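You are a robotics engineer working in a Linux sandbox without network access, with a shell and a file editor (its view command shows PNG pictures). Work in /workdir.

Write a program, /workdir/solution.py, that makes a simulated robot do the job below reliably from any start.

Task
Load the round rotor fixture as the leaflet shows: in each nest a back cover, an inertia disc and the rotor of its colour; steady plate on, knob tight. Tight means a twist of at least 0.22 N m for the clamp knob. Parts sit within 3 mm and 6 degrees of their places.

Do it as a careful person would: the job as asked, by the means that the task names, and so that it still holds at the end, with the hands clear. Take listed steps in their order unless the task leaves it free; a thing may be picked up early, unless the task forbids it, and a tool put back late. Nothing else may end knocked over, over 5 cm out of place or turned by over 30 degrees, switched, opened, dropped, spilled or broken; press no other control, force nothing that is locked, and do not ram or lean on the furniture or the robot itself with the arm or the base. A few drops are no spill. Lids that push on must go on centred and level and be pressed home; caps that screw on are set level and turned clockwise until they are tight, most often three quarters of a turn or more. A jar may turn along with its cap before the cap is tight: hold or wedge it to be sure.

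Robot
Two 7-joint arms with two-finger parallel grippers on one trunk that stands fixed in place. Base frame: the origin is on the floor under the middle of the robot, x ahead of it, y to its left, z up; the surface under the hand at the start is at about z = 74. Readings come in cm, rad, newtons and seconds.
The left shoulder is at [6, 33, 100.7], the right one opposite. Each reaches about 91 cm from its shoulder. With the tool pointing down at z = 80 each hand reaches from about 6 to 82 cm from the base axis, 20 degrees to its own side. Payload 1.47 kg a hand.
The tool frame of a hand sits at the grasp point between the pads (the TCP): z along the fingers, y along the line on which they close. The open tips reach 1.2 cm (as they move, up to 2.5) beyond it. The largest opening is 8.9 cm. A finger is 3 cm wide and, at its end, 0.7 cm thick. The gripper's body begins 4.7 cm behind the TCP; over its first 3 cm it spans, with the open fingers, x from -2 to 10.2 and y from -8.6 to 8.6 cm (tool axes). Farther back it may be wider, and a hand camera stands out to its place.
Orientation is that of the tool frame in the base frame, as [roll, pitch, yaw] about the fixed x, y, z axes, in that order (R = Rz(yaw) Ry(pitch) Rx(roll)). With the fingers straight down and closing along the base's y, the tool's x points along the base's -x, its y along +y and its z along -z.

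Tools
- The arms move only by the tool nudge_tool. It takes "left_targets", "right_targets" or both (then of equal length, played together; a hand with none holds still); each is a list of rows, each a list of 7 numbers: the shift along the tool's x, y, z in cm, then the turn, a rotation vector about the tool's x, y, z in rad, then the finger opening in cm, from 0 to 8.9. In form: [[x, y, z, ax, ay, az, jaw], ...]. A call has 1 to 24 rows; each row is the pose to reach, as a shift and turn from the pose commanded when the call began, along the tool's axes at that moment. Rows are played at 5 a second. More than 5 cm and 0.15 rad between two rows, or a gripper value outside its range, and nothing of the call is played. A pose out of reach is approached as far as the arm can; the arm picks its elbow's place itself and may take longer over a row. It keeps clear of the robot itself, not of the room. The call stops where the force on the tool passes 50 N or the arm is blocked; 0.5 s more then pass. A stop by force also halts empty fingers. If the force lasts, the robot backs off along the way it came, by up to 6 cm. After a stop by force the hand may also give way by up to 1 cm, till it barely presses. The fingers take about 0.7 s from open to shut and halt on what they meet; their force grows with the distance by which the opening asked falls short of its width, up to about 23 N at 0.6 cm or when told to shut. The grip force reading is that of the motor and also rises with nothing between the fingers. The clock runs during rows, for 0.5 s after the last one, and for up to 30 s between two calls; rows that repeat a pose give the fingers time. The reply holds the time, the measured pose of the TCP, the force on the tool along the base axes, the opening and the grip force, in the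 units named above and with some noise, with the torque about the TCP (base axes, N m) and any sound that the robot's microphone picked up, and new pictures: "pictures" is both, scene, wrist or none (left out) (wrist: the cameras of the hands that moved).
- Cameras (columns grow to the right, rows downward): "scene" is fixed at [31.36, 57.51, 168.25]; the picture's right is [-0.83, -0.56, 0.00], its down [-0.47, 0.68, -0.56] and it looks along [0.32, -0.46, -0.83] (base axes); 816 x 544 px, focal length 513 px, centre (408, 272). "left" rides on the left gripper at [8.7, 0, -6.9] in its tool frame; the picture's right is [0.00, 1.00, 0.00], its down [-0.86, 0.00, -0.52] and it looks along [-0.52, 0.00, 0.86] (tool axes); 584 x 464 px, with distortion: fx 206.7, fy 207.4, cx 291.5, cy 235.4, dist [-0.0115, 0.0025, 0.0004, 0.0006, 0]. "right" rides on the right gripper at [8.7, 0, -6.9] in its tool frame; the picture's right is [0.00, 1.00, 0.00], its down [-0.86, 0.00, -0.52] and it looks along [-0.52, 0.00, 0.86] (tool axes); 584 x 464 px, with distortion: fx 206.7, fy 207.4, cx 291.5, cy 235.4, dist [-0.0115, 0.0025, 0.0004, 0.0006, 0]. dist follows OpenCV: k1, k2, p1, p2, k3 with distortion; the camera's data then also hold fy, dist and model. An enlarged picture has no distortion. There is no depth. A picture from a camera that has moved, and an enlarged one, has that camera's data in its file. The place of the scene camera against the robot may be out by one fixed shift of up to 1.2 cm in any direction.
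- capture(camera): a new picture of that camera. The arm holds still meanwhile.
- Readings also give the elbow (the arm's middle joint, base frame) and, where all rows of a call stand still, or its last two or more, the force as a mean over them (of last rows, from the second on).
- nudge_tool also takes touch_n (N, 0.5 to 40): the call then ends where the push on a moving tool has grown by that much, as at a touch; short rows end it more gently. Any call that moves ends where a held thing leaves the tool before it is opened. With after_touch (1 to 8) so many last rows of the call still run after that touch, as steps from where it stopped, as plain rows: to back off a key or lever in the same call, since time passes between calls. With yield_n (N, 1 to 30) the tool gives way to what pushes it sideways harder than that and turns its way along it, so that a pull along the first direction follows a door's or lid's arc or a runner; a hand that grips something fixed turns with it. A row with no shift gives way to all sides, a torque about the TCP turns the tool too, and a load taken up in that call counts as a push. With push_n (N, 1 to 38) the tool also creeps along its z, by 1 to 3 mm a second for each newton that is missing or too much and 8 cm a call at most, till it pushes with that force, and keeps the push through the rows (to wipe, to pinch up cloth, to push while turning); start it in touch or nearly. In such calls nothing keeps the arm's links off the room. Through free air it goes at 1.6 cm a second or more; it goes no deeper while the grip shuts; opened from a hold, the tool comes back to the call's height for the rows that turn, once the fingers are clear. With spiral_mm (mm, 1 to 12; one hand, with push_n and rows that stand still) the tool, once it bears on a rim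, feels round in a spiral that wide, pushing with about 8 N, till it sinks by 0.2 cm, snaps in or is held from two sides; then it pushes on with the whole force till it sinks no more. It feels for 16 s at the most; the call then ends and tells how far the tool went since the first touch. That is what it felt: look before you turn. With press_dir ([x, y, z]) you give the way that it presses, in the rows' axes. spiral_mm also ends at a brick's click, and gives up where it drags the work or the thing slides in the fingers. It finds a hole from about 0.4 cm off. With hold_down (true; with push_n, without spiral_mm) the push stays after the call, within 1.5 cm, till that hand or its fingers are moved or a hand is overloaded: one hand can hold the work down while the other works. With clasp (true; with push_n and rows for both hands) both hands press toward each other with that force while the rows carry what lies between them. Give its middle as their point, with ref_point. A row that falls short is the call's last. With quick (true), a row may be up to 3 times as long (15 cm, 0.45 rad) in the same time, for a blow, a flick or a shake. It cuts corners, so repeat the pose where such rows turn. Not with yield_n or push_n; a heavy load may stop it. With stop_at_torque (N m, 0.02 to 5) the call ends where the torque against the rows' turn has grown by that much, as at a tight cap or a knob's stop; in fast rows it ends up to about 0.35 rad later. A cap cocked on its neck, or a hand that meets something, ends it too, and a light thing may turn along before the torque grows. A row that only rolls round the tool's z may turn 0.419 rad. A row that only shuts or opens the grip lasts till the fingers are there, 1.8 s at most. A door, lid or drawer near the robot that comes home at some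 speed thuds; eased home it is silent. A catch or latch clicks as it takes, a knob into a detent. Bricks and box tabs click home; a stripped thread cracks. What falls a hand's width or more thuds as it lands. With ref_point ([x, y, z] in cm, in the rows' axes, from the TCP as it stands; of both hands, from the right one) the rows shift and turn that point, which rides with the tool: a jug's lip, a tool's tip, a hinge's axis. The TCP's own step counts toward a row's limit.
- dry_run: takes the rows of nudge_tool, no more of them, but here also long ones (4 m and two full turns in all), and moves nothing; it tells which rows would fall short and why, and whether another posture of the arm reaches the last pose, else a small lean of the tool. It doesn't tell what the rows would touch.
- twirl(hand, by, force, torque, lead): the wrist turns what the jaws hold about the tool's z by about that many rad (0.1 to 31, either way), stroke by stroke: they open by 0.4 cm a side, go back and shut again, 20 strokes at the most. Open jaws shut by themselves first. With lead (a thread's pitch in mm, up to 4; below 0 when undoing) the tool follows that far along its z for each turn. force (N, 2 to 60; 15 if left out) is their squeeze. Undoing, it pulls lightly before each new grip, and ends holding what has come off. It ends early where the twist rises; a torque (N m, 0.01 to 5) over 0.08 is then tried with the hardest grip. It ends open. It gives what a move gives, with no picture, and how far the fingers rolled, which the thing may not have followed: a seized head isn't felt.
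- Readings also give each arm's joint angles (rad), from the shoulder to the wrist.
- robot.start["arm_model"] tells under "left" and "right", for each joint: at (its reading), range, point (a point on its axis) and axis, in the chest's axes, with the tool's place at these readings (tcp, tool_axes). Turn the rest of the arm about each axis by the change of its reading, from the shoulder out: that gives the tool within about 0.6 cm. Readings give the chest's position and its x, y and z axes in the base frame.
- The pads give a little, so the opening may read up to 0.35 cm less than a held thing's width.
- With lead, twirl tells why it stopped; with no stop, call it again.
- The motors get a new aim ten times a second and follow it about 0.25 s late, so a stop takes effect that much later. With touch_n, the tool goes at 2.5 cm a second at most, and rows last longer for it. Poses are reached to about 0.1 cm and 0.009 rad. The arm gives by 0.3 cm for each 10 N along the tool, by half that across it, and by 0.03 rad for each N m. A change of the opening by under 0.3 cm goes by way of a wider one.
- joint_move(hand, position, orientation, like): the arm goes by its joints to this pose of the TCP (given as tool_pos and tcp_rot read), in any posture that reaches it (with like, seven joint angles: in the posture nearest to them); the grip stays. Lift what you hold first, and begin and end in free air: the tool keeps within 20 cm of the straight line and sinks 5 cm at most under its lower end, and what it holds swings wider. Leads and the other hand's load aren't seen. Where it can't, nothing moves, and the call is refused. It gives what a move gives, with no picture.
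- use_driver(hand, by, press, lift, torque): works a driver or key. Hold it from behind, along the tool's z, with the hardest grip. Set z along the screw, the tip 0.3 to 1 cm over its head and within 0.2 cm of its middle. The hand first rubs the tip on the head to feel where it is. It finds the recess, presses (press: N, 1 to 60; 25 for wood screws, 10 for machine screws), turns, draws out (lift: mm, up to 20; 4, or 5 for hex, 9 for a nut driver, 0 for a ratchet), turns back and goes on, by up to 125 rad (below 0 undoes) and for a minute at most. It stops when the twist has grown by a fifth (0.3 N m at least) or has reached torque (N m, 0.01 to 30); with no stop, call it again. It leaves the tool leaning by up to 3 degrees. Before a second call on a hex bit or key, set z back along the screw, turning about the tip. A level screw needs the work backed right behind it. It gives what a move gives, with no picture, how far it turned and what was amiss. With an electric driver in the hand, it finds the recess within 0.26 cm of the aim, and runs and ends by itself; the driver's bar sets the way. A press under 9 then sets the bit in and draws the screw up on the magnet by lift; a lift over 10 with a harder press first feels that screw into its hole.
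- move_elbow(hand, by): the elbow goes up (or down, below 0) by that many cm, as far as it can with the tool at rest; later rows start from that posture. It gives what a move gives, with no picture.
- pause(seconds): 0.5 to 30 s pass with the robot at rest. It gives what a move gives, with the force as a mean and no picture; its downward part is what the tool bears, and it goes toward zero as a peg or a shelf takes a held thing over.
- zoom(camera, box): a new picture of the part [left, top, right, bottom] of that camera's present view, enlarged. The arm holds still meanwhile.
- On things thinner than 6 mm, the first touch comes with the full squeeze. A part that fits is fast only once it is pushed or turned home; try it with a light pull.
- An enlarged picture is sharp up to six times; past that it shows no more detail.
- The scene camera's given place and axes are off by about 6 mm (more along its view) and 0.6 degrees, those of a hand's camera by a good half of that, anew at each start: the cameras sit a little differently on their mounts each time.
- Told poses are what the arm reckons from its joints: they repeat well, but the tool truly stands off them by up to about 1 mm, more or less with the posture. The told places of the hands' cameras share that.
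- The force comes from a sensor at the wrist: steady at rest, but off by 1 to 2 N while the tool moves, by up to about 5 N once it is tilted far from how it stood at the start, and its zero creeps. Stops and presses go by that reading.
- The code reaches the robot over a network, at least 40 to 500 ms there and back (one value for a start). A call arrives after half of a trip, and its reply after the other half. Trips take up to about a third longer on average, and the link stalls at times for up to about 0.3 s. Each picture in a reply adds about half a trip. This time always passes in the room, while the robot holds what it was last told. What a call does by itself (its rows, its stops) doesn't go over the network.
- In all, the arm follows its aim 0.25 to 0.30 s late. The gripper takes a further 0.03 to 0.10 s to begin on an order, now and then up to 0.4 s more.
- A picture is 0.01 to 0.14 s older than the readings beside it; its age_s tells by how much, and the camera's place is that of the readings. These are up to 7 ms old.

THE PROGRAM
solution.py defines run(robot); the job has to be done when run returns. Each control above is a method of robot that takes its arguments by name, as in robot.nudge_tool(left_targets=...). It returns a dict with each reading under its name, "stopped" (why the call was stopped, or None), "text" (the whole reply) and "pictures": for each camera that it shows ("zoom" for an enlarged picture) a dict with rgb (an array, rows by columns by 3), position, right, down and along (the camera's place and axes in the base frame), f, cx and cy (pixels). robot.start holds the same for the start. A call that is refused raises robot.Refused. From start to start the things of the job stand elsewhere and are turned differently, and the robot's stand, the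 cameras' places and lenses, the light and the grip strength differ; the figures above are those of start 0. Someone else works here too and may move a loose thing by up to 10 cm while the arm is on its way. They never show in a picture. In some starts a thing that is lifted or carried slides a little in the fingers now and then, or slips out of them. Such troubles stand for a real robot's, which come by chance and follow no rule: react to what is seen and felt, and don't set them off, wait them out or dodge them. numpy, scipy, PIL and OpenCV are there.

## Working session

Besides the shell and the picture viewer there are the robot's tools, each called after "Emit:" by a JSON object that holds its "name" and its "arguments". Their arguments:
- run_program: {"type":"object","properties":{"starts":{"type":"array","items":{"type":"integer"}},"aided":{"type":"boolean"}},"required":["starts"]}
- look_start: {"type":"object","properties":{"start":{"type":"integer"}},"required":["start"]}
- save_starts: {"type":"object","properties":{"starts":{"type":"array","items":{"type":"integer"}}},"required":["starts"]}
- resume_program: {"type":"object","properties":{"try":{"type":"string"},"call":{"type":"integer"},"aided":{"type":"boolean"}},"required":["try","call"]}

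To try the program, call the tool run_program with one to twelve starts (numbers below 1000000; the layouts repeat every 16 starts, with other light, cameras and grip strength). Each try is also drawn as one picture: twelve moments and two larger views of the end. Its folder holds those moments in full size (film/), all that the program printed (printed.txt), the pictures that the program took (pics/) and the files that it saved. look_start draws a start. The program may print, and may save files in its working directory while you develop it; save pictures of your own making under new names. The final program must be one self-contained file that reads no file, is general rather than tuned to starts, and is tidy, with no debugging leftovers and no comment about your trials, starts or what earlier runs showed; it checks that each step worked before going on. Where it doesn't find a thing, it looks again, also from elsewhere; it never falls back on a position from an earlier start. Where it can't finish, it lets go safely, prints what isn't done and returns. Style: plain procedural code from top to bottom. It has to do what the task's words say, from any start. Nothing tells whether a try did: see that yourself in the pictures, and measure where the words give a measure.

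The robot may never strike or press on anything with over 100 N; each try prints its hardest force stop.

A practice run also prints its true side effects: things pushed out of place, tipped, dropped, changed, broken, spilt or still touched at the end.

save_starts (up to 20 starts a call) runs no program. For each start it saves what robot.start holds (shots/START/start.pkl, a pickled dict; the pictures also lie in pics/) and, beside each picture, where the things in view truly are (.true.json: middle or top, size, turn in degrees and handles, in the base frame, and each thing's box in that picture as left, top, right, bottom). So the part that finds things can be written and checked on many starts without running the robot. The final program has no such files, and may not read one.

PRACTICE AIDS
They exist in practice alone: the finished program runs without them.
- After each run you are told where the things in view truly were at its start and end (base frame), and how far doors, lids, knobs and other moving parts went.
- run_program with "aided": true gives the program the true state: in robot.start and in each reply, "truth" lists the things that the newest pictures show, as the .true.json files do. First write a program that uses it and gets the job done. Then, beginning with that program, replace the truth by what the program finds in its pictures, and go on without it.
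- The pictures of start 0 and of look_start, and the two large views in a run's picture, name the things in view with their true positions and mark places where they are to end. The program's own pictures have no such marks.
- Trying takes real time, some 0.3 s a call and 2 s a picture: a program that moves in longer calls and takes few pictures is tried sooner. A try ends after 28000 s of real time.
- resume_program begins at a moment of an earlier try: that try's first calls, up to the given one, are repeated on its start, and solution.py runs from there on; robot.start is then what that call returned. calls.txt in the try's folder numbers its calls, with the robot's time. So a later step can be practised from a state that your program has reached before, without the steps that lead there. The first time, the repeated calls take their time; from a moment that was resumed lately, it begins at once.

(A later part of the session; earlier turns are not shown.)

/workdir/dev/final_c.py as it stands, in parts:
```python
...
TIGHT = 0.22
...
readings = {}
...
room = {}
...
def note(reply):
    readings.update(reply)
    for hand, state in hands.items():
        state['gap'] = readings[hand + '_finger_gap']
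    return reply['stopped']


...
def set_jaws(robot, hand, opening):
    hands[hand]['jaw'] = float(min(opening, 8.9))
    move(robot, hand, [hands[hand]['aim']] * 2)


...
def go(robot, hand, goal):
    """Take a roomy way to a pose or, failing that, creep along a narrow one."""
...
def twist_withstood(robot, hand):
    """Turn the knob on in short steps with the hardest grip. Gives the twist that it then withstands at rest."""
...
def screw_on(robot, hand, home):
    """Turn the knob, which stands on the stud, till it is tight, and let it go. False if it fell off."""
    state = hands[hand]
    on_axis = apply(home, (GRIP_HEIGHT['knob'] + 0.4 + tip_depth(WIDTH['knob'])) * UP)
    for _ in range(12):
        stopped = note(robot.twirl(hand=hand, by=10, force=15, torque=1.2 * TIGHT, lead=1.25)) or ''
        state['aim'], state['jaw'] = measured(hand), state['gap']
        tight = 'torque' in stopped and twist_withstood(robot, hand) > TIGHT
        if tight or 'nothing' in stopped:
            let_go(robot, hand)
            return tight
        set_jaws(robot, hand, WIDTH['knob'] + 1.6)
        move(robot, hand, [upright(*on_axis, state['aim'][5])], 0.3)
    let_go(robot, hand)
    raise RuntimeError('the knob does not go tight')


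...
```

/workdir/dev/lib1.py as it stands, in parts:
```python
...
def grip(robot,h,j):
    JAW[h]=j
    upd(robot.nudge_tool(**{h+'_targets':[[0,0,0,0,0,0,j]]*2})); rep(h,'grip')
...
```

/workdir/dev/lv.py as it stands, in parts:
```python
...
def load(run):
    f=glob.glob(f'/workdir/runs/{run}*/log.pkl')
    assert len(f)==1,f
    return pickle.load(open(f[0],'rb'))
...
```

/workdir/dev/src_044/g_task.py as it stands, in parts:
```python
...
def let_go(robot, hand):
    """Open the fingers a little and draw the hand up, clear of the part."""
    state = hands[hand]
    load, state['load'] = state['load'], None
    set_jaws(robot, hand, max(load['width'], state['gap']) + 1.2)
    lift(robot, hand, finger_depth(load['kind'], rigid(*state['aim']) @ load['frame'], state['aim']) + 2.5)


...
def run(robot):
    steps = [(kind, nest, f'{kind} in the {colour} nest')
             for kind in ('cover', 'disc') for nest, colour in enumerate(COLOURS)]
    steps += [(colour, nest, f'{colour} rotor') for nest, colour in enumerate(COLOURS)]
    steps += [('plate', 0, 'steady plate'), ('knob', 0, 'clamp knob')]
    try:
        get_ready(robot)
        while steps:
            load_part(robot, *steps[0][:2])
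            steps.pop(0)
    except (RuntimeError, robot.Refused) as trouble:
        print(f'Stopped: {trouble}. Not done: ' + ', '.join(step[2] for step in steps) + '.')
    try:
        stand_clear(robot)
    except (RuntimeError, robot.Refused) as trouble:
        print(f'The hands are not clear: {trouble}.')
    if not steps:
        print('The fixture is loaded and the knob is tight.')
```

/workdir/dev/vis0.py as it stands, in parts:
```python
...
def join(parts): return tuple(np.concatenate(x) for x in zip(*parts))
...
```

View /tmp/y.png

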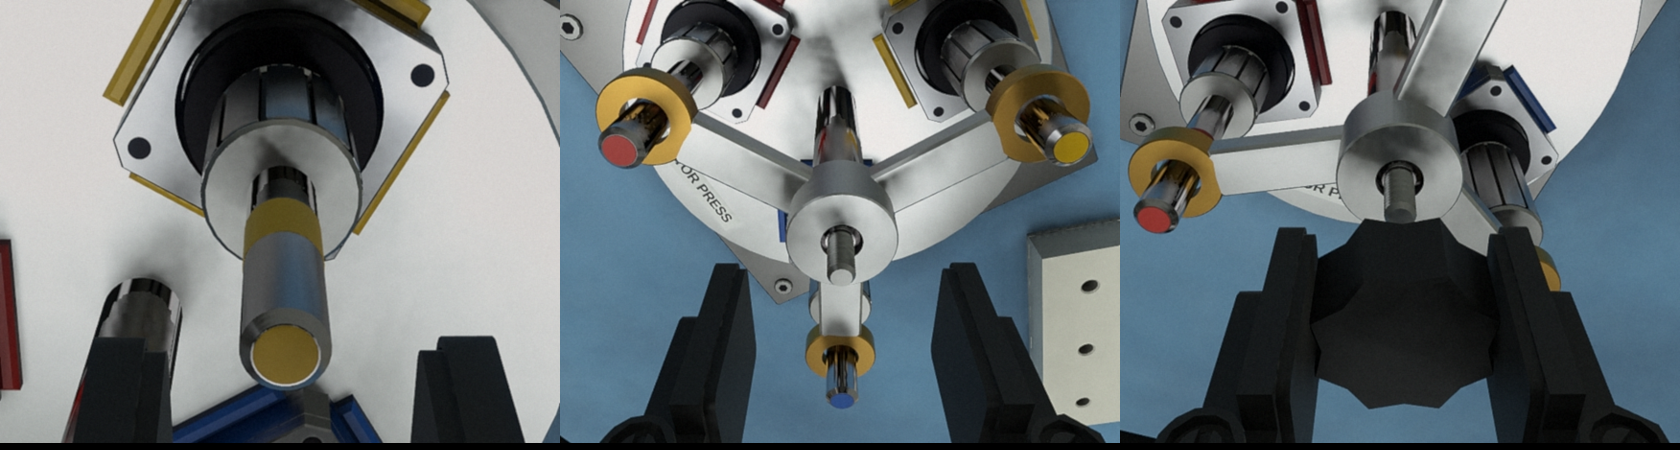

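View /tmp/a.png

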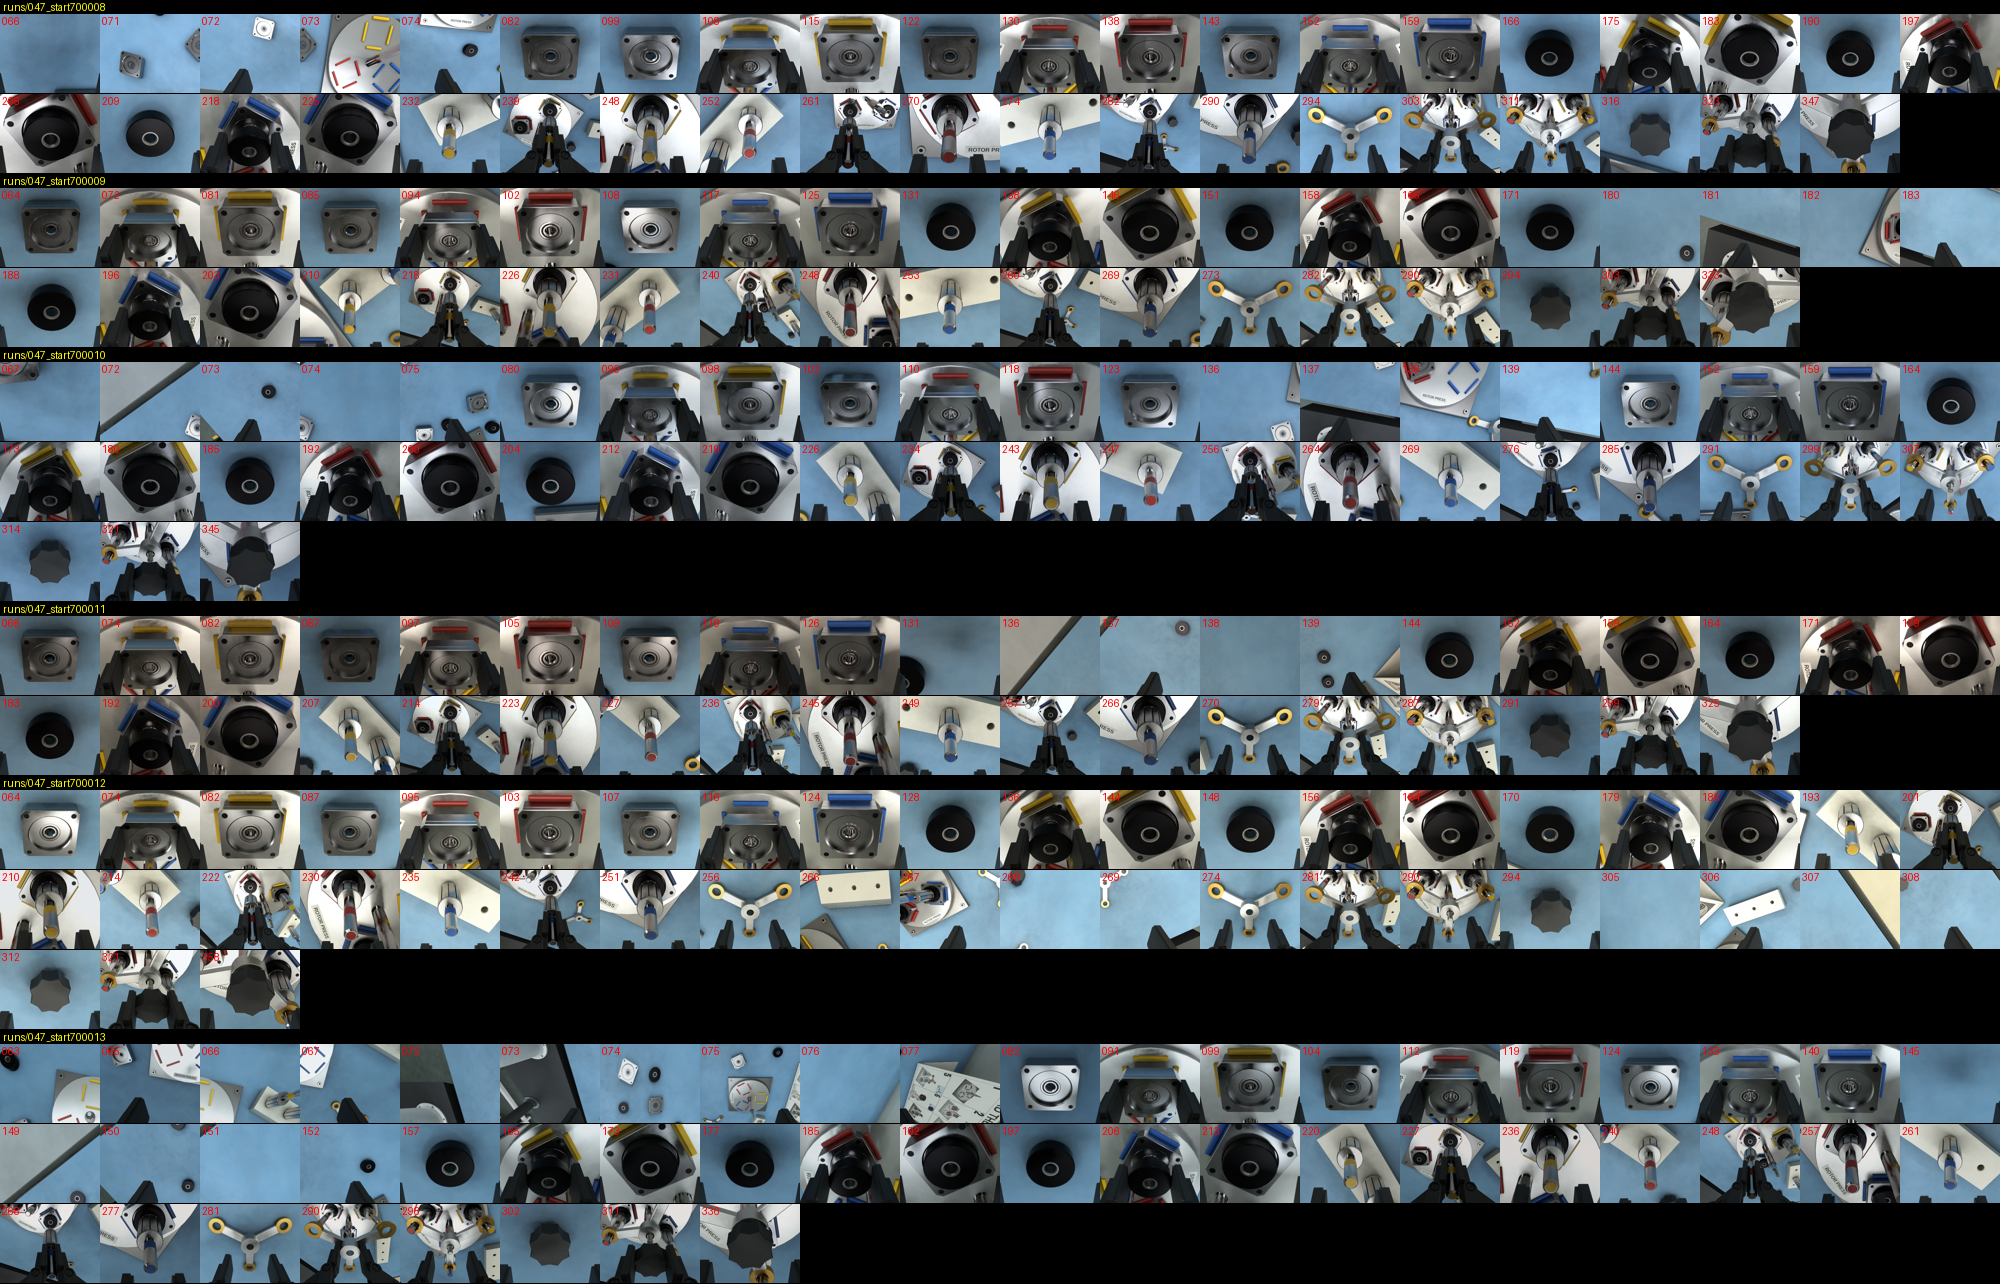

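View /tmp/b.png

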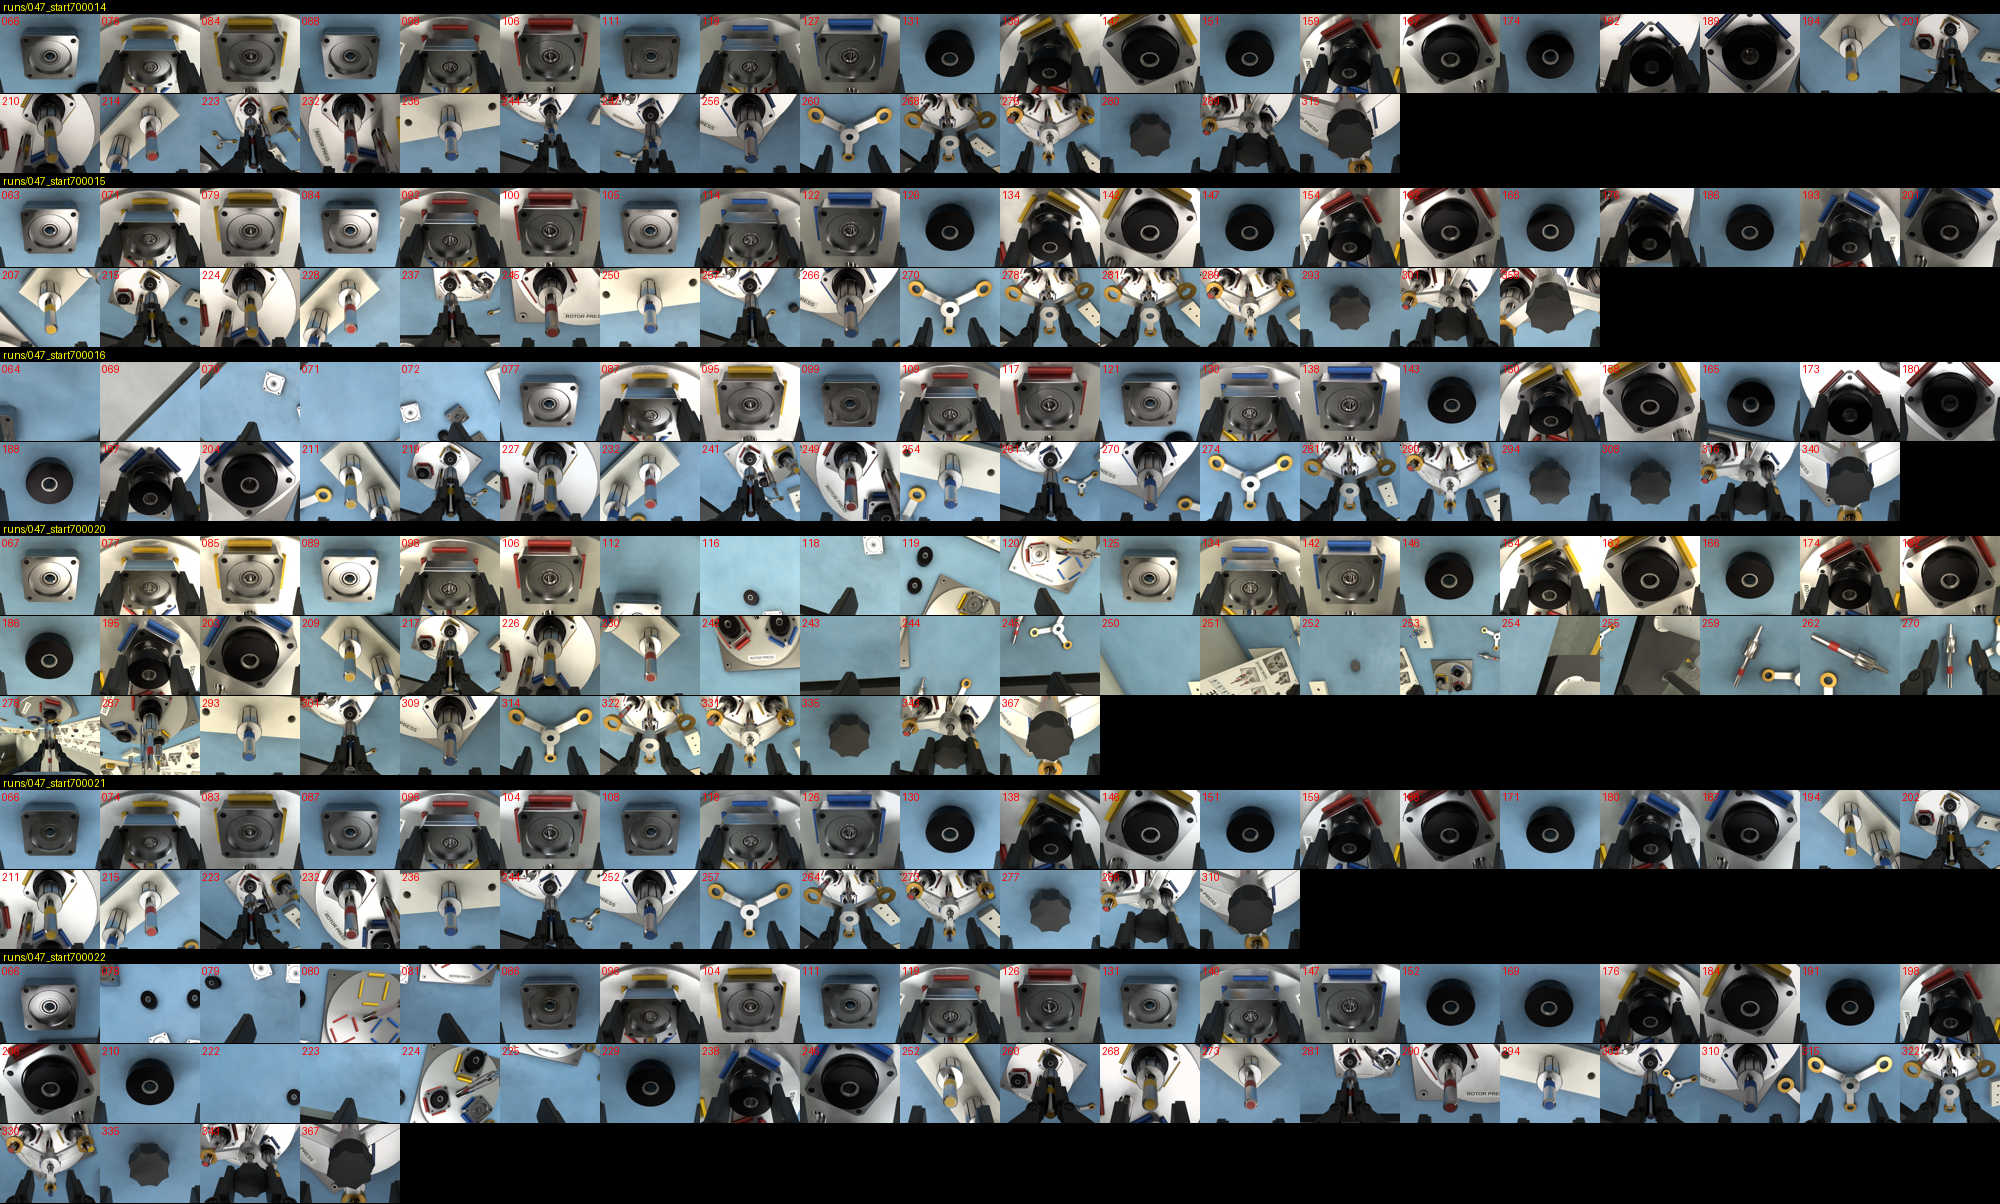

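```bash
cd /workdir && tail -62 runs/047_start700015/calls.txt | tr '\n' ';'; echo; for d in runs/04[567]_start*; do python3 - $d <<'E'
import sys,re
L=[l.split() for l in open(sys.argv[1]+'/calls.txt')]
names=[l[3] for l in L]
i=names.index('twirl')
s=''.join({'twirl':'T','nudge_tool':'.','pause':'p','zoom':'z','joint_move':'J'}.get(n,'?') for n in names[i:])
print(sys.argv[1][-11:],s)
E
done; cat dev/resume.py; cat src/z_debug.py
```

```text
261 457.5 s nudge_tool;262 458.7 s nudge_tool;263 459.9 s nudge_tool;264 465.1 s nudge_tool;265 466.1 s pause;266 466.2 s zoom;267 467.2 s nudge_tool;268 468.2 s nudge_tool;269 471.7 s nudge_tool;270 512.0 s twirl;271 513.5 s nudge_tool;272 514.3 s nudge_tool;273 554.6 s twirl;274 556.1 s nudge_tool;275 556.9 s nudge_tool;276 597.2 s twirl;277 598.2 s nudge_tool;278 599.0 s nudge_tool;279 645.2 s twirl;280 646.6 s nudge_tool;281 647.6 s nudge_tool;282 648.6 s nudge_tool;283 649.7 s nudge_tool;284 650.7 s nudge_tool;285 651.7 s nudge_tool;286 652.7 s nudge_tool;287 653.7 s nudge_tool;288 654.7 s nudge_tool;289 655.7 s nudge_tool;290 656.7 s nudge_tool;291 657.6 s nudge_tool;292 658.6 s nudge_tool;293 659.6 s nudge_tool;294 660.6 s nudge_tool;295 661.6 s nudge_tool;296 662.8 s nudge_tool;297 663.6 s nudge_tool;298 675.4 s twirl;299 676.8 s nudge_tool;300 677.8 s nudge_tool;301 678.8 s nudge_tool;302 679.8 s nudge_tool;303 680.7 s nudge_tool;304 681.7 s nudge_tool;305 682.7 s nudge_tool;306 683.7 s nudge_tool;307 684.7 s nudge_tool;308 685.7 s nudge_tool;309 686.7 s nudge_tool;310 687.6 s nudge_tool;311 688.6 s nudge_tool;312 689.6 s nudge_tool;313 690.6 s nudge_tool;314 691.6 s nudge_tool;315 692.8 s nudge_tool;316 694.0 s nudge_tool;317 695.0 s pause;318 695.1 s zoom;319 699.9 s nudge_tool;320 700.9 s joint_move;321 702.3 s nudge_tool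;322 703.1 s joint_move;
45_start300 T..T..T..T..............pz.J.J
45_start301 T..T..T..T......pz.J.J
45_start302 T..T..T..T..................pz.J.J
45_start303 T..T..T..T.....pz.J.J
45_start304 T..T..T..T.....pz.J.J
45_start305 T..T..T..T..................pz.J.J
45_start306 T..T..T..T.....pz.J.J
45_start307 T..T..T..T.....pz.J.J
45_start308 T..T..T..T..................pz.J.J
45_start309 T..T..T..T.....pz.J.J
45_start310 T..T..T..T..................pz.J.J
45_start311 T..T..T..T.....pz.J.J
46_start312 T..T..T..T......pz.J.J
46_start313 T..T..T..T.....pz.J.J
46_start314 T..T..T..T.....pz.J.J
46_start315 T..T..T..T.......pz.J.J
46_start316 T..T..T..T.......pz.J.J
46_start317 T..T..T..T.....pz.J.J
46_start318 T..T..T..T......pz.J.J
46_start319 T..T..T..T......pz.J.J
46_start320 T..T..T..T.....pz.J.J
46_start321 T..T..T..T.....pz.J.J
46_start322 T..T..T..T.....pz.J.J
46_start323 T..T..T..T........pz.J.J
start700008 T..T..T..T.....pz.J.J
start700009 T..T..T..T...........pz.J.J
start700010 T..T..T..T.....pz...J.J
start700011 T..T..T..T.......pz.J.J
start700012 T..T..T..T..................pz.J.J
start700013 T..T..T..T......pz.J.J
start700014 T..T..T..T.......pz.J.J
start700015 T..T..T..T..................T..................pz.J.J
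start700016 T..T..T..T.....pz.J.J
start700020 T..T..T..T.....pz.J.J
start700021 T..T..T..T.....pz.J.J
start700022 T..T..T..T.....pz.J.J

def restore(robot, run, call):
    import copy
    L = pickle.load(open('/workdir/runs/%s/log.pkl' % run, 'rb'))
    note(robot.start)
    room.update(L['room'])
    S = L['states'][call]
    for h in hands:
        hands[h].update(S['hands'][h]); hands[h]['lens'] = L['lens'][h]
    things[:] = S['things']
    CALLS[0] = call


import pickle, time, traceback
np.set_printoptions(precision=3, suppress=True, linewidth=200)
VIEWS = []
JOINTS = []
TRUTH = [None]
TRACE = open('trace.txt', 'w')
def say(*a):
    print('%.0f' % readings.get('time', 0), *a, file=TRACE, flush=True)
def log_view(hand, pictures, tool):
    import copy
    pictures = [dict(p, rgb=cv2.imencode('.jpg', p['rgb'], [cv2.IMWRITE_JPEG_QUALITY, 97, cv2.IMWRITE_JPEG_SAMPLING_FACTOR, cv2.IMWRITE_JPEG_SAMPLING_FACTOR_444])[1]) for p in pictures]
    entry = dict(hand=hand, pics=pictures, tool=tool, mount=hands[hand]['mount'], gap=hands[hand]['gap'], load=copy.deepcopy(hands[hand]['load']),
                 things=copy.deepcopy(things), time=readings['time'], fixture=room.get('fixture'), table=room['table'], shows=[], n=len(VIEWS), truth=TRUTH[0])
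    VIEWS.append(entry)
    return entry
def show(view, tag, matches, guess):
    for m in matches:
        view['log']['shows'].append((tag, m and m['kind'], m and m['frame'], guess, m and m['quality']))
        if m is None:
            say('  #%d' % view['log']['n'], tag, 'NOT FOUND'); continue
        f = nearest_alike(m['kind'], m['frame'], guess); d = inverse(guess) @ f
        err = ''
        if view['log']['truth'] and m['kind'] in HEIGHT:
            mid = apply(f, HEIGHT[m['kind']] / 2 * UP)
            word = {'cover': 'cover', 'disc': 'disc', 'knob': 'knob', 'plate': 'plate'}.get(m['kind'], m['kind'])
            c = [np.array(t['centre']) for t in view['log']['truth'] if word in t['name'] and 'centre' in t]
            if c: err = 'ERR %s' % (mid - min(c, key=lambda p: np.linalg.norm(p - mid))).round(2)
        say('  #%d' % view['log']['n'], tag, 'q %.2f' % m['quality'], 'at', f[:3, 3].round(2), 'off', d[:3, 3].round(2), Rotation.from_matrix(d[:3, :3]).as_rotvec(), err)
plain_run = run
CALLS = [0]
STATES = {}
def checkpoint():
    import copy
    STATES[CALLS[0]] = copy.deepcopy(dict(hands={h: {k: v for k, v in s.items() if k not in ('overview', 'lens')} for h, s in hands.items()}, things=things))
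    say('checkpoint', CALLS[0])
class Spy:
    def __init__(self, robot): self.r = robot
    def __getattr__(self, name):
        f = getattr(self.r, name)
        if name in ('start', 'Refused'): return f
        def g(**k):
            CALLS[0] += 1
            reply = f(**k)
            if name == 'zoom': TRUTH[0] = reply.get('truth')
            return reply
        return g
def run(robot):
    try:
        plain_run(Spy(robot))
    except Exception:
        traceback.print_exc(); traceback.print_exc(file=TRACE)
    pickle.dump(dict(views=VIEWS, room=room, things=things, states=STATES, joints=JOINTS, lens={h: s.get('lens') for h, s in hands.items()}), open('log.pkl', 'wb'))
    TRACE.close()
    T = open('trace.txt').read().split('\n')
    print(len(VIEWS), 'views;', sum('=== plan' in l for l in T), 'plans;', sum('press' in l for l in T), 'presses;', sum('STOP' in l for l in T), 'stops;', sum('NOT FOUND' in l for l in T), 'not found')
```

```bash
cd /workdir && cmp solution.py dev/final_c.py && cat > solution.py <<'E'
import numpy as np
def knob(robot):
    t = robot.zoom(camera='right', box=[0, 0, 584, 464]).get('truth') or []
    return [(x['yaw'], x['centre'][2]) for x in t if 'knob' in x['name']]
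def row(robot, turn, jaw, n=2):
    return robot.nudge_tool(right_targets=[[0, 0, 0, 0, 0, turn * (k + 1) / n, jaw] for k in range(n)])
def show(tag, r):
    print(tag, 'Tz %.3f' % r['right_wrist_torque'][2], 'gap %.2f' % r['right_finger_gap'], 'grip %.1f' % r['right_finger_force'],
          'yaw %.1f' % np.degrees(r['right_tcp_rot'][2]), 'F', np.round(r['right_ft_force'], 1), r['stopped'] or '')
def run(robot):
    show('start', robot.pause(seconds=1)); print(knob(robot))
    r = robot.twirl(hand='right', by=10, force=15, torque=0.264, lead=1.25)
    print(r['text'][-700:]); show('twirl', r); show('open', robot.pause(seconds=1)); print(knob(robot))
    show('shut', row(robot, 0, 0))
    for k in range(15):
        r = row(robot, 0.04, 0); show(k, r)
        if k % 3 == 2: print(knob(robot))
    show('open', row(robot, 0, 5.1)); show('open', robot.pause(seconds=1)); print(knob(robot))
    r = robot.twirl(hand='right', by=3, force=60, torque=0.4, lead=1.25)
    print(r['stopped'], r['text'][-400:]); print(knob(robot))
E
```

```text
(no output)
```

Emit:
{"name": "resume_program", "arguments": {"try": "047_start700015", "call": 278, "aided": true}}

```text
start 700015: the program ran to its end; ended at 687 s after 31 calls; force stops 0; side effects: none; picture: runs/048_start700015/film.png
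truly, at the start (base frame, cm): small back cover middle [58.3, 20.0, 74.9], turned -76.0 degrees; small inertia disc middle [43.1, 16.0, 74.7], turned -151.0 degrees; red banded short rotor middle [71.0, -36.3, 80.8], turned -75.0 degrees; small back cover middle [70.9, 29.4, 74.9], turned -81.0 degrees; small inertia disc middle [76.0, 11.7, 74.7], turned -125.0 degrees; yellow banded short rotor middle [68.0, -24.7, 80.8], turned -75.0 degrees; small back cover middle [60.0, 39.3, 74.9], turned -157.0 degrees; small inertia disc middle [49.8, 32.6, 74.7], turned 136.0 degrees; blue banded short rotor middle [69.5, -30.5, 80.8], turned -75.0 degrees; steady plate middle [43.4, -25.4, 75.1], turned -96.0 degrees; clamp knob middle [54.9, -31.5, 75.2], turned -32.0 degrees; short rotor holder middle [69.5, -30.5, 75.4], turned -75.0 degrees
truly, at the end (base frame, cm): small back cover middle [55.2, -10.2, 77.5], turned 150.0 degrees; small inertia disc middle [55.2, 1.2, 78.6], turned -38.0 degrees; red banded short rotor middle [55.2, 1.2, 83.2], turned -46.0 degrees; small back cover middle [55.2, 1.2, 77.5], turned 30.0 degrees; small inertia disc middle [55.3, -10.2, 78.6], turned 144.0 degrees; yellow banded short rotor middle [65.2, -4.6, 83.2], turned -9.0 degrees; small back cover middle [65.2, -4.5, 77.5], turned -180.0 degrees; small inertia disc middle [65.2, -4.5, 78.6], turned 160.0 degrees; blue banded short rotor middle [55.2, -10.2, 83.2], turned -51.0 degrees; steady plate middle [60.2, -4.5, 87.9], turned -90.0 degrees; clamp knob middle [58.5, -4.5, 90.2], turned -20.0 degrees; short rotor holder middle [69.5, -30.5, 75.4], turned -75.0 degrees; rotor fixture leaflet middle [90.8, -6.3, 87.3], turned -90.0 degrees
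81.0, 90.4)]
0.02, 0.0]
left_finger_gap: 5.44
left_finger_force: 0.1
left_joint angles: [-0.077, -0.63, -0.216, 2.318, -0.127, 1.442, -0.236]
left_elbow: [-7.18, 33.11, 127.4]
right_tool_pos: [58.53, -4.46, 92.41]
right_tcp_rot: [-3.135, 0.0, 0.977]
right_ft_force: [-0.6, -0.9, 0.4]
right_mean force: [-0.55, -0.87, 0.38]
right_wrist_torque: [0.14, -0.09, -0.03]
right_finger_gap: 5.2
right_finger_force: 0.0
right_joint angles: [0.276, 0.483, 0.278, 1.532, -0.134, 1.147, -0.398]
right_elbow: [23.0, -26.68, 124.3]
chest position: [-0.01, -0.02, 100.72]
chest axes: [[1.0, 0.0, 0.0], [0.0, 1.0, 0.0], [0.0, 0.0, 1.0]]
fingers rolled: 7.802
strokes: 5
stopped: the twist at the wrist rose to the torque asked for
twirl Tz -0.030 gap 5.20 grip 0.0 yaw 56.0 F [-0.6 -0.9  0.4] the twist at the wrist rose to the torque asked for
open Tz -0.030 gap 5.20 grip 0.1 yaw 56.0 F [-0.9 -0.7  0.3] 
[(-14.0, 90.2)]
shut Tz 0.010 gap 3.48 grip 23.3 yaw 56.0 F [-0.6 -1.   0.5] 
0 Tz 0.240 gap 3.48 grip 22.9 yaw 54.2 F [-0.4 -0.8  0.6] 
1 Tz 0.240 gap 3.48 grip 23.1 yaw 51.9 F [-0.5 -0.8  0.4] 
2 Tz 0.240 gap 3.48 grip 23.1 yaw 49.6 F [-0.1 -0.4  0.4] 
[(-15.0, 90.2)]
3 Tz 0.250 gap 3.48 grip 23.0 yaw 47.3 F [-0.5 -0.8  0.3] 
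4 Tz 0.250 gap 3.48 grip 23.3 yaw 44.9 F [-0.6 -1.1  0.4] 
5 Tz 0.190 gap 3.48 grip 22.7 yaw 42.6 F [-0.9 -1.2  0.4] 
[(-16.0, 90.2)]
6 Tz 0.170 gap 3.48 grip 22.7 yaw 40.1 F [ 0.1 -0.7  0.1] 
7 Tz 0.170 gap 3.48 grip 22.9 yaw 37.8 F [-0.4 -1.2  0.7] 
8 Tz 0.190 gap 3.48 grip 22.9 yaw 35.8 F [-0.2 -0.6  0.5] 
[(-16.0, 90.2)]
9 Tz 0.250 gap 3.48 grip 22.8 yaw 33.3 F [-0.1 -0.7  0.3] 
10 Tz 0.260 gap 3.48 grip 23.0 yaw 31.5 F [-0.4 -0.8  0.4] 
11 Tz 0.260 gap 3.48 grip 23.6 yaw 28.9 F [-0.6 -0.8  0.6] 
[(-17.0, 90.2)]
12 Tz 0.200 gap 3.48 grip 23.5 yaw 26.6 F [-0.6 -0.9  0.5] 
13 Tz 0.190 gap 3.48 grip 22.7 yaw 24.2 F [-0.3 -1.3  0.4] 
14 Tz 0.220 gap 3.48 grip 23.2 yaw 21.9 F [-0.2 -1.4  0.4] 
[(-18.0, 90.2)]
open Tz -0.020 gap 5.08 grip 0.0 yaw 21.3 F [-0.3 -0.5  0.5] 
open Tz -0.020 gap 5.08 grip 0.0 yaw 21.3 F [-0.3 -0.5  0.4] 
[(-18.0, 90.2)]
None 
right_ft_force: [-0.7, -0.6, 0.7]
right_mean force: [-0.86, -0.42, 0.61]
right_wrist_torque: [0.1, -0.1, -0.03]
right_finger_gap: 5.2
right_finger_force: 0.0
right_joint angles: [0.461, 0.468, 0.042, 1.539, -0.014, 1.136, 1.03]
right_elbow: [21.9, -24.81, 124.52]
chest position: [-0.01, -0.02, 100.72]
chest axes: [[1.0, 0.0, 0.0], [0.0, 1.0, 0.0], [0.0, 0.0, 1.0]]
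fingers rolled: 3.002
strokes: 3
[(-20.0, 90.2)]
```

```bash
cd /workdir && cp dev/final_c.py solution.py && grep -n "twist_withstood" -A8 src/g_task.py | head -50; grep -h "twirl\|twist" runs/03[6-9]_start*/trace.txt runs/04[0-4]_start*/trace.txt 2>/dev/null | cut -c1-260 | grep -v "None" | tail -40; python3 - <<'E'
import pickle,glob
f=sorted(glob.glob('shots/*/start.pkl'))
s=pickle.load(open(f[3],'rb')); print(len(f), list(s.keys())); print('0.22' in s['text'], 'ight' in s['text'].replace('right',''))
E
```

```text
369:def twist_withstood(robot, hand):
370-    """Turn the knob on in short steps with the hardest grip. Gives the twist that it then withstands at rest."""
371-    set_jaws(robot, hand, 0)
372-    twists = [0]
373-    while len(twists) < 16 and min(twists[-2:]) < 1.4 * TIGHT:
374-        move(robot, hand, [hands[hand]['aim'] - [0, 0, 0, 0, 0, 0.04]], turn=0.02)
375-        twists.append(readings[hand + '_wrist_torque'][2])
376-    say('NOTE twists', twists, 'grip', readings[hand + '_finger_force'], 'knob yaw', [t['yaw'] for t in robot.capture(camera='scene').get('truth', []) if 'knob' in t['name']])  #DBG
377-    return np.median(twists[-3:])
--
388:        tight = 'torque' in stopped and twist_withstood(robot, hand) > TIGHT
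389-        if tight or 'nothing' in stopped:
390-            let_go(robot, hand)
391-            return tight
392-        set_jaws(robot, hand, WIDTH['knob'] + 1.6)
393-        move(robot, hand, [upright(*on_axis, state['aim'][5])], 0.3)
394-    let_go(robot, hand)
395-    raise RuntimeError('the knob does not go tight')
396-
652 twirl  ['fingers rolled: 10.001', 'strokes: 5'] [63.57  -4.54  92.63   3.14  -0.012 -0.183]
694 twirl  ['fingers rolled: 10.001', 'strokes: 5'] [63.63  -4.58  92.41   3.14   0.01  -0.771]
736 twirl  ['fingers rolled: 10.001', 'strokes: 5'] [63.68  -4.65  92.46   3.13   0.002 -1.346]
784 twirl the twist at the wrist rose to the torque asked for ['fingers rolled: 7.802', 'strokes: 5', 'stopped: the twist at the wrist rose to the torque asked for'] [63.6   -4.59  92.42   3.133  0.002  0.964]
796 NOTE twists [0, 0.25, 0.27, 0.09, 0.29, 0.21, 0.28, 0.24, 0.28, 0.31, 0.33] grip 27.7 knob yaw [28.0]
654 twirl  ['fingers rolled: 10.001', 'strokes: 5'] [58.52   0.52  92.68   3.129 -0.019 -0.189]
698 twirl  ['fingers rolled: 10.001', 'strokes: 5'] [58.5    0.48  92.26   3.147  0.009 -0.756]
742 twirl  ['fingers rolled: 10.001', 'strokes: 5'] [58.49   0.5   92.24   3.152  0.005 -1.328]
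791 twirl the twist at the wrist rose to the torque asked for ['fingers rolled: 7.802', 'strokes: 5', 'stopped: the twist at the wrist rose to the torque asked for'] [58.53   0.49  92.44   3.143  0.004  1.021]
800 NOTE twists [0, 0.29, 0.3, 0.29, 0.32, 0.38] grip 27.6 knob yaw [73.0]
572 twirl  ['fingers rolled: 10.001', 'strokes: 5'] [58.51   0.5   92.47   3.149 -0.012 -0.183]
615 twirl  ['fingers rolled: 10.001', 'strokes: 5'] [58.5    0.5   92.27   3.15   0.    -0.775]
658 twirl  ['fingers rolled: 10.001', 'strokes: 5'] [58.53   0.52  92.26   3.135 -0.002 -1.362]
707 twirl the twist at the wrist rose to the torque asked for ['fingers rolled: 7.994', 'strokes: 5', 'stopped: the twist at the wrist rose to the torque asked for'] [58.49   0.47  92.31   3.143 -0.001  0.978]
726 NOTE twists [0, 0.27, 0.27, 0.25, 0.26, 0.2, 0.22, 0.17, 0.18, 0.17, 0.22, 0.26, 0.22, 0.2, 0.18, 0.21] grip 23.4 knob yaw [-17.0]
744 twirl the twist at the wrist rose to the torque asked for ['fingers rolled: 0.838', 'strokes: 2', 'stopped: the twist at the wrist rose to the torque asked for'] [58.54  0.54 92.52  3.14  0.    0.59]
763 NOTE twists [0, 0.22, 0.2, 0.21, 0.18, 0.18, 0.21, 0.24, 0.24, 0.31, 0.23, 0.2, 0.15, 0.17, 0.16, 0.2] grip 22.7 knob yaw [-20.0]
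778 twirl the twist at the wrist rose to the torque asked for ['fingers rolled: 0.017', 'strokes: 2', 'stopped: the twist at the wrist rose to the torque asked for'] [58.47   0.53  92.51   3.142  0.    -0.173]
796 NOTE twists [0, 0.24, 0.27, 0.26, 0.2, 0.19, 0.15, 0.1, 0.17, 0.19, 0.18, 0.2, 0.19, 0.17, 0.22, 0.24] grip 22.8 knob yaw [-21.0]
813 twirl the twist at the wrist rose to the torque asked for ['fingers rolled: 0.506', 'strokes: 2', 'stopped: the twist at the wrist rose to the torque asked for'] [58.49   0.52  92.44   3.143 -0.004 -1.337]
831 NOTE twists [0, 0.22, 0.23, 0.21, 0.15, 0.15, 0.18, 0.2, 0.21, 0.21, 0.2, 0.24, 0.24, 0.25, 0.28, 0.23] grip 23.2 knob yaw [-23.0]
670 twirl  ['fingers rolled: 10.001', 'strokes: 5'] [58.52  -4.48  92.65   3.143 -0.012 -0.185]
713 twirl  ['fingers rolled: 10.001', 'strokes: 5'] [58.48  -4.5   92.34   3.153 -0.001 -0.759]
756 twirl  ['fingers rolled: 10.001', 'strokes: 5'] [58.53  -4.38  92.34   3.152  0.003 -1.342]
805 twirl the twist at the wrist rose to the torque asked for ['fingers rolled: 7.784', 'strokes: 5', 'stopped: the twist at the wrist rose to the torque asked for'] [58.52  -4.46  92.49   3.136  0.007  0.993]
811 NOTE twists [0, 0.3, 0.26, 0.33, 0.32] grip 28.2 knob yaw [29.0]
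33 ['stopped', 'text', 'time', 'left_tool_pos', 'left_tcp_rot', 'left_ft_force', 'left_wrist_torque', 'left_finger_gap', 'left_finger_force', 'left_joint angles', 'left_elbow', 'right_tool_pos', 'right_tcp_rot', 'right_ft_force', 'right_wrist_torque', 'right_finger_gap', 'right_finger_force', 'right_joint angles', 'right_elbow', 'chest position', 'chest axes', 'pictures', 'arm_model']
False False
```

```bash
cd /workdir && python3 - <<'E'
p='src/g_task.py'; s=open(p).read()
def rep(a,b):
    global s
    assert s.count(a)==1,a
    s=s.replace(a,b)
rep('''    """Turn the knob on in short steps with the hardest grip. Gives the twist that it then withstands at rest."""
    set_jaws(robot, hand, 0)
    twists = [0]
    while len(twists) < 16 and min(twists[-2:]) < 1.4 * TIGHT:
''','''    """Grip the knob as hard as can be and turn it on in short steps.

    Gives the highest twist that it withstands at rest after two steps in a row.
    """
    zero = readings[hand + '_wrist_torque'][2]
    set_jaws(robot, hand, 0)
    twists = [0]
    while len(twists) < 16 and min(twists[-2:]) < 1.5 * TIGHT:
''')
rep('''twists.append(readings[hand + '_wrist_torque'][2])''','''twists.append(readings[hand + '_wrist_torque'][2] - zero)''')
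rep('''    return np.median(twists[-3:])''','''    return np.minimum(twists[:-1], twists[1:]).max()''')
rep('''    """Turn the knob, which stands on the stud, till it is tight, and let it go. False if it fell off."""
''','''    """Turn the knob, which stands on the stud, till it is tight, and let it go. False if it fell off.

    Fingers may slide on a tight knob unfelt, so after many turns the twist is measured even without a stop.
    """
''')
rep('''    for _ in range(12):
        stopped = note(robot.twirl''','''    for attempt in range(12):
        stopped = note(robot.twirl''')
rep('''        tight = 'torque' in stopped and twist_withstood(robot, hand) > TIGHT
        if tight or 'nothing' in stopped:
''','''        gone = 'nothing' in stopped
        tight = not gone and ('torque' in stopped or attempt > 4) and twist_withstood(robot, hand) > TIGHT
        if tight or gone:
''')
open(p,'w').write(s)
p='src/g_task.py'
E
sed -i "s/say('NOTE twists', twists, /say('NOTE twists', 'zero', zero, np.round(twists, 2).tolist(), /" src/g_task.py
dev/build.sh final && diff dev/final_c.py solution.py; awk 'length>120' solution.py | wc -l; cp solution.py dev/final_d.py
```

```text
1570 solution.py
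1417c1417,1421
<     """Turn the knob on in short steps with the hardest grip. Gives the twist that it then withstands at rest."""
---
>     """Grip the knob as hard as can be and turn it on in short steps.
> 
>     Gives the highest twist that it withstands at rest after two steps in a row.
>     """
>     zero = readings[hand + '_wrist_torque'][2]
1420c1424
<     while len(twists) < 16 and min(twists[-2:]) < 1.4 * TIGHT:
---
>     while len(twists) < 16 and min(twists[-2:]) < 1.5 * TIGHT:
1422,1423c1426,1427
<         twists.append(readings[hand + '_wrist_torque'][2])
<     return np.median(twists[-3:])
---
>         twists.append(readings[hand + '_wrist_torque'][2] - zero)
>     return np.minimum(twists[:-1], twists[1:]).max()
1427c1431,1434
<     """Turn the knob, which stands on the stud, till it is tight, and let it go. False if it fell off."""
---
>     """Turn the knob, which stands on the stud, till it is tight, and let it go. False if it fell off.
> 
>     Fingers may slide on a tight knob unfelt, so after many turns the twist is measured even without a stop.
>     """
1430c1437
<     for _ in range(12):
---
>     for attempt in range(12):
1433,1434c1440,1442
<         tight = 'torque' in stopped and twist_withstood(robot, hand) > TIGHT
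<         if tight or 'nothing' in stopped:
---
>         gone = 'nothing' in stopped
>         tight = not gone and ('torque' in stopped or attempt > 4) and twist_withstood(robot, hand) > TIGHT
>         if tight or gone:
0
```

```bash
cd /workdir && python3 - <<'E'
p='src/g_task.py'; s=open(p).read()
def rep(a,b):
    global s
    assert s.count(a)==1,a
    s=s.replace(a,b)
rep('''        gone = 'nothing' in stopped
        tight = not gone and ('torque' in stopped or attempt > 4) and twist_withstood(robot, hand) > TIGHT
        if tight or gone:
            let_go(robot, hand)
            return tight
''','''        if 'nothing' in stopped:
            let_go(robot, hand)
            return False
        if 'torque' in stopped or attempt > 4:
            room['knob twist'] = twist_withstood(robot, hand)
            if room['knob twist'] > TIGHT:
                let_go(robot, hand)
                return True
''')
rep('''print('The fixture is loaded and the knob is tight.')''','''print(f"The fixture is loaded and the knob is tight: it withstood {room['knob twist']:.2f} N m.")''')
open(p,'w').write(s)
E
dev/build.sh final && sed -n 1414,1455p solution.py && tail -4 solution.py; awk 'length>120' solution.py | wc -l; cp solution.py dev/final_d.py
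```

```text
1573 solution.py


def twist_withstood(robot, hand):
    """Grip the knob as hard as can be and turn it on in short steps.

    Gives the highest twist that it withstands at rest after two steps in a row.
    """
    zero = readings[hand + '_wrist_torque'][2]
    set_jaws(robot, hand, 0)
    twists = [0]
    while len(twists) < 16 and min(twists[-2:]) < 1.5 * TIGHT:
        move(robot, hand, [hands[hand]['aim'] - [0, 0, 0, 0, 0, 0.04]], turn=0.02)
        twists.append(readings[hand + '_wrist_torque'][2] - zero)
    return np.minimum(twists[:-1], twists[1:]).max()


def screw_on(robot, hand, home):
    """Turn the knob, which stands on the stud, till it is tight, and let it go. False if it fell off.

    Fingers may slide on a tight knob unfelt, so after many turns the twist is measured even without a stop.
    """
    state = hands[hand]
    on_axis = apply(home, (GRIP_HEIGHT['knob'] + 0.4 + tip_depth(WIDTH['knob'])) * UP)
    for attempt in range(12):
        stopped = note(robot.twirl(hand=hand, by=10, force=15, torque=1.2 * TIGHT, lead=1.25)) or ''
        state['aim'], state['jaw'] = measured(hand), state['gap']
        if 'nothing' in stopped:
            let_go(robot, hand)
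            return False
        if 'torque' in stopped or attempt > 4:
            room['knob twist'] = twist_withstood(robot, hand)
            if room['knob twist'] > TIGHT:
                let_go(robot, hand)
                return True
        set_jaws(robot, hand, WIDTH['knob'] + 1.6)
        move(robot, hand, [upright(*on_axis, state['aim'][5])], 0.3)
    let_go(robot, hand)
    raise RuntimeError('the knob does not go tight')


def inspect(robot, hand, kind, home):
    """Look at a part that was let go in its place. True if it sits as it should; it is then listed."""
    except (RuntimeError, robot.Refused) as trouble:
        print(f'The hands are not clear: {trouble}.')
    if not steps:
        print(f"The fixture is loaded and the knob is tight: it withstood {room['knob twist']:.2f} N m.")
0
```

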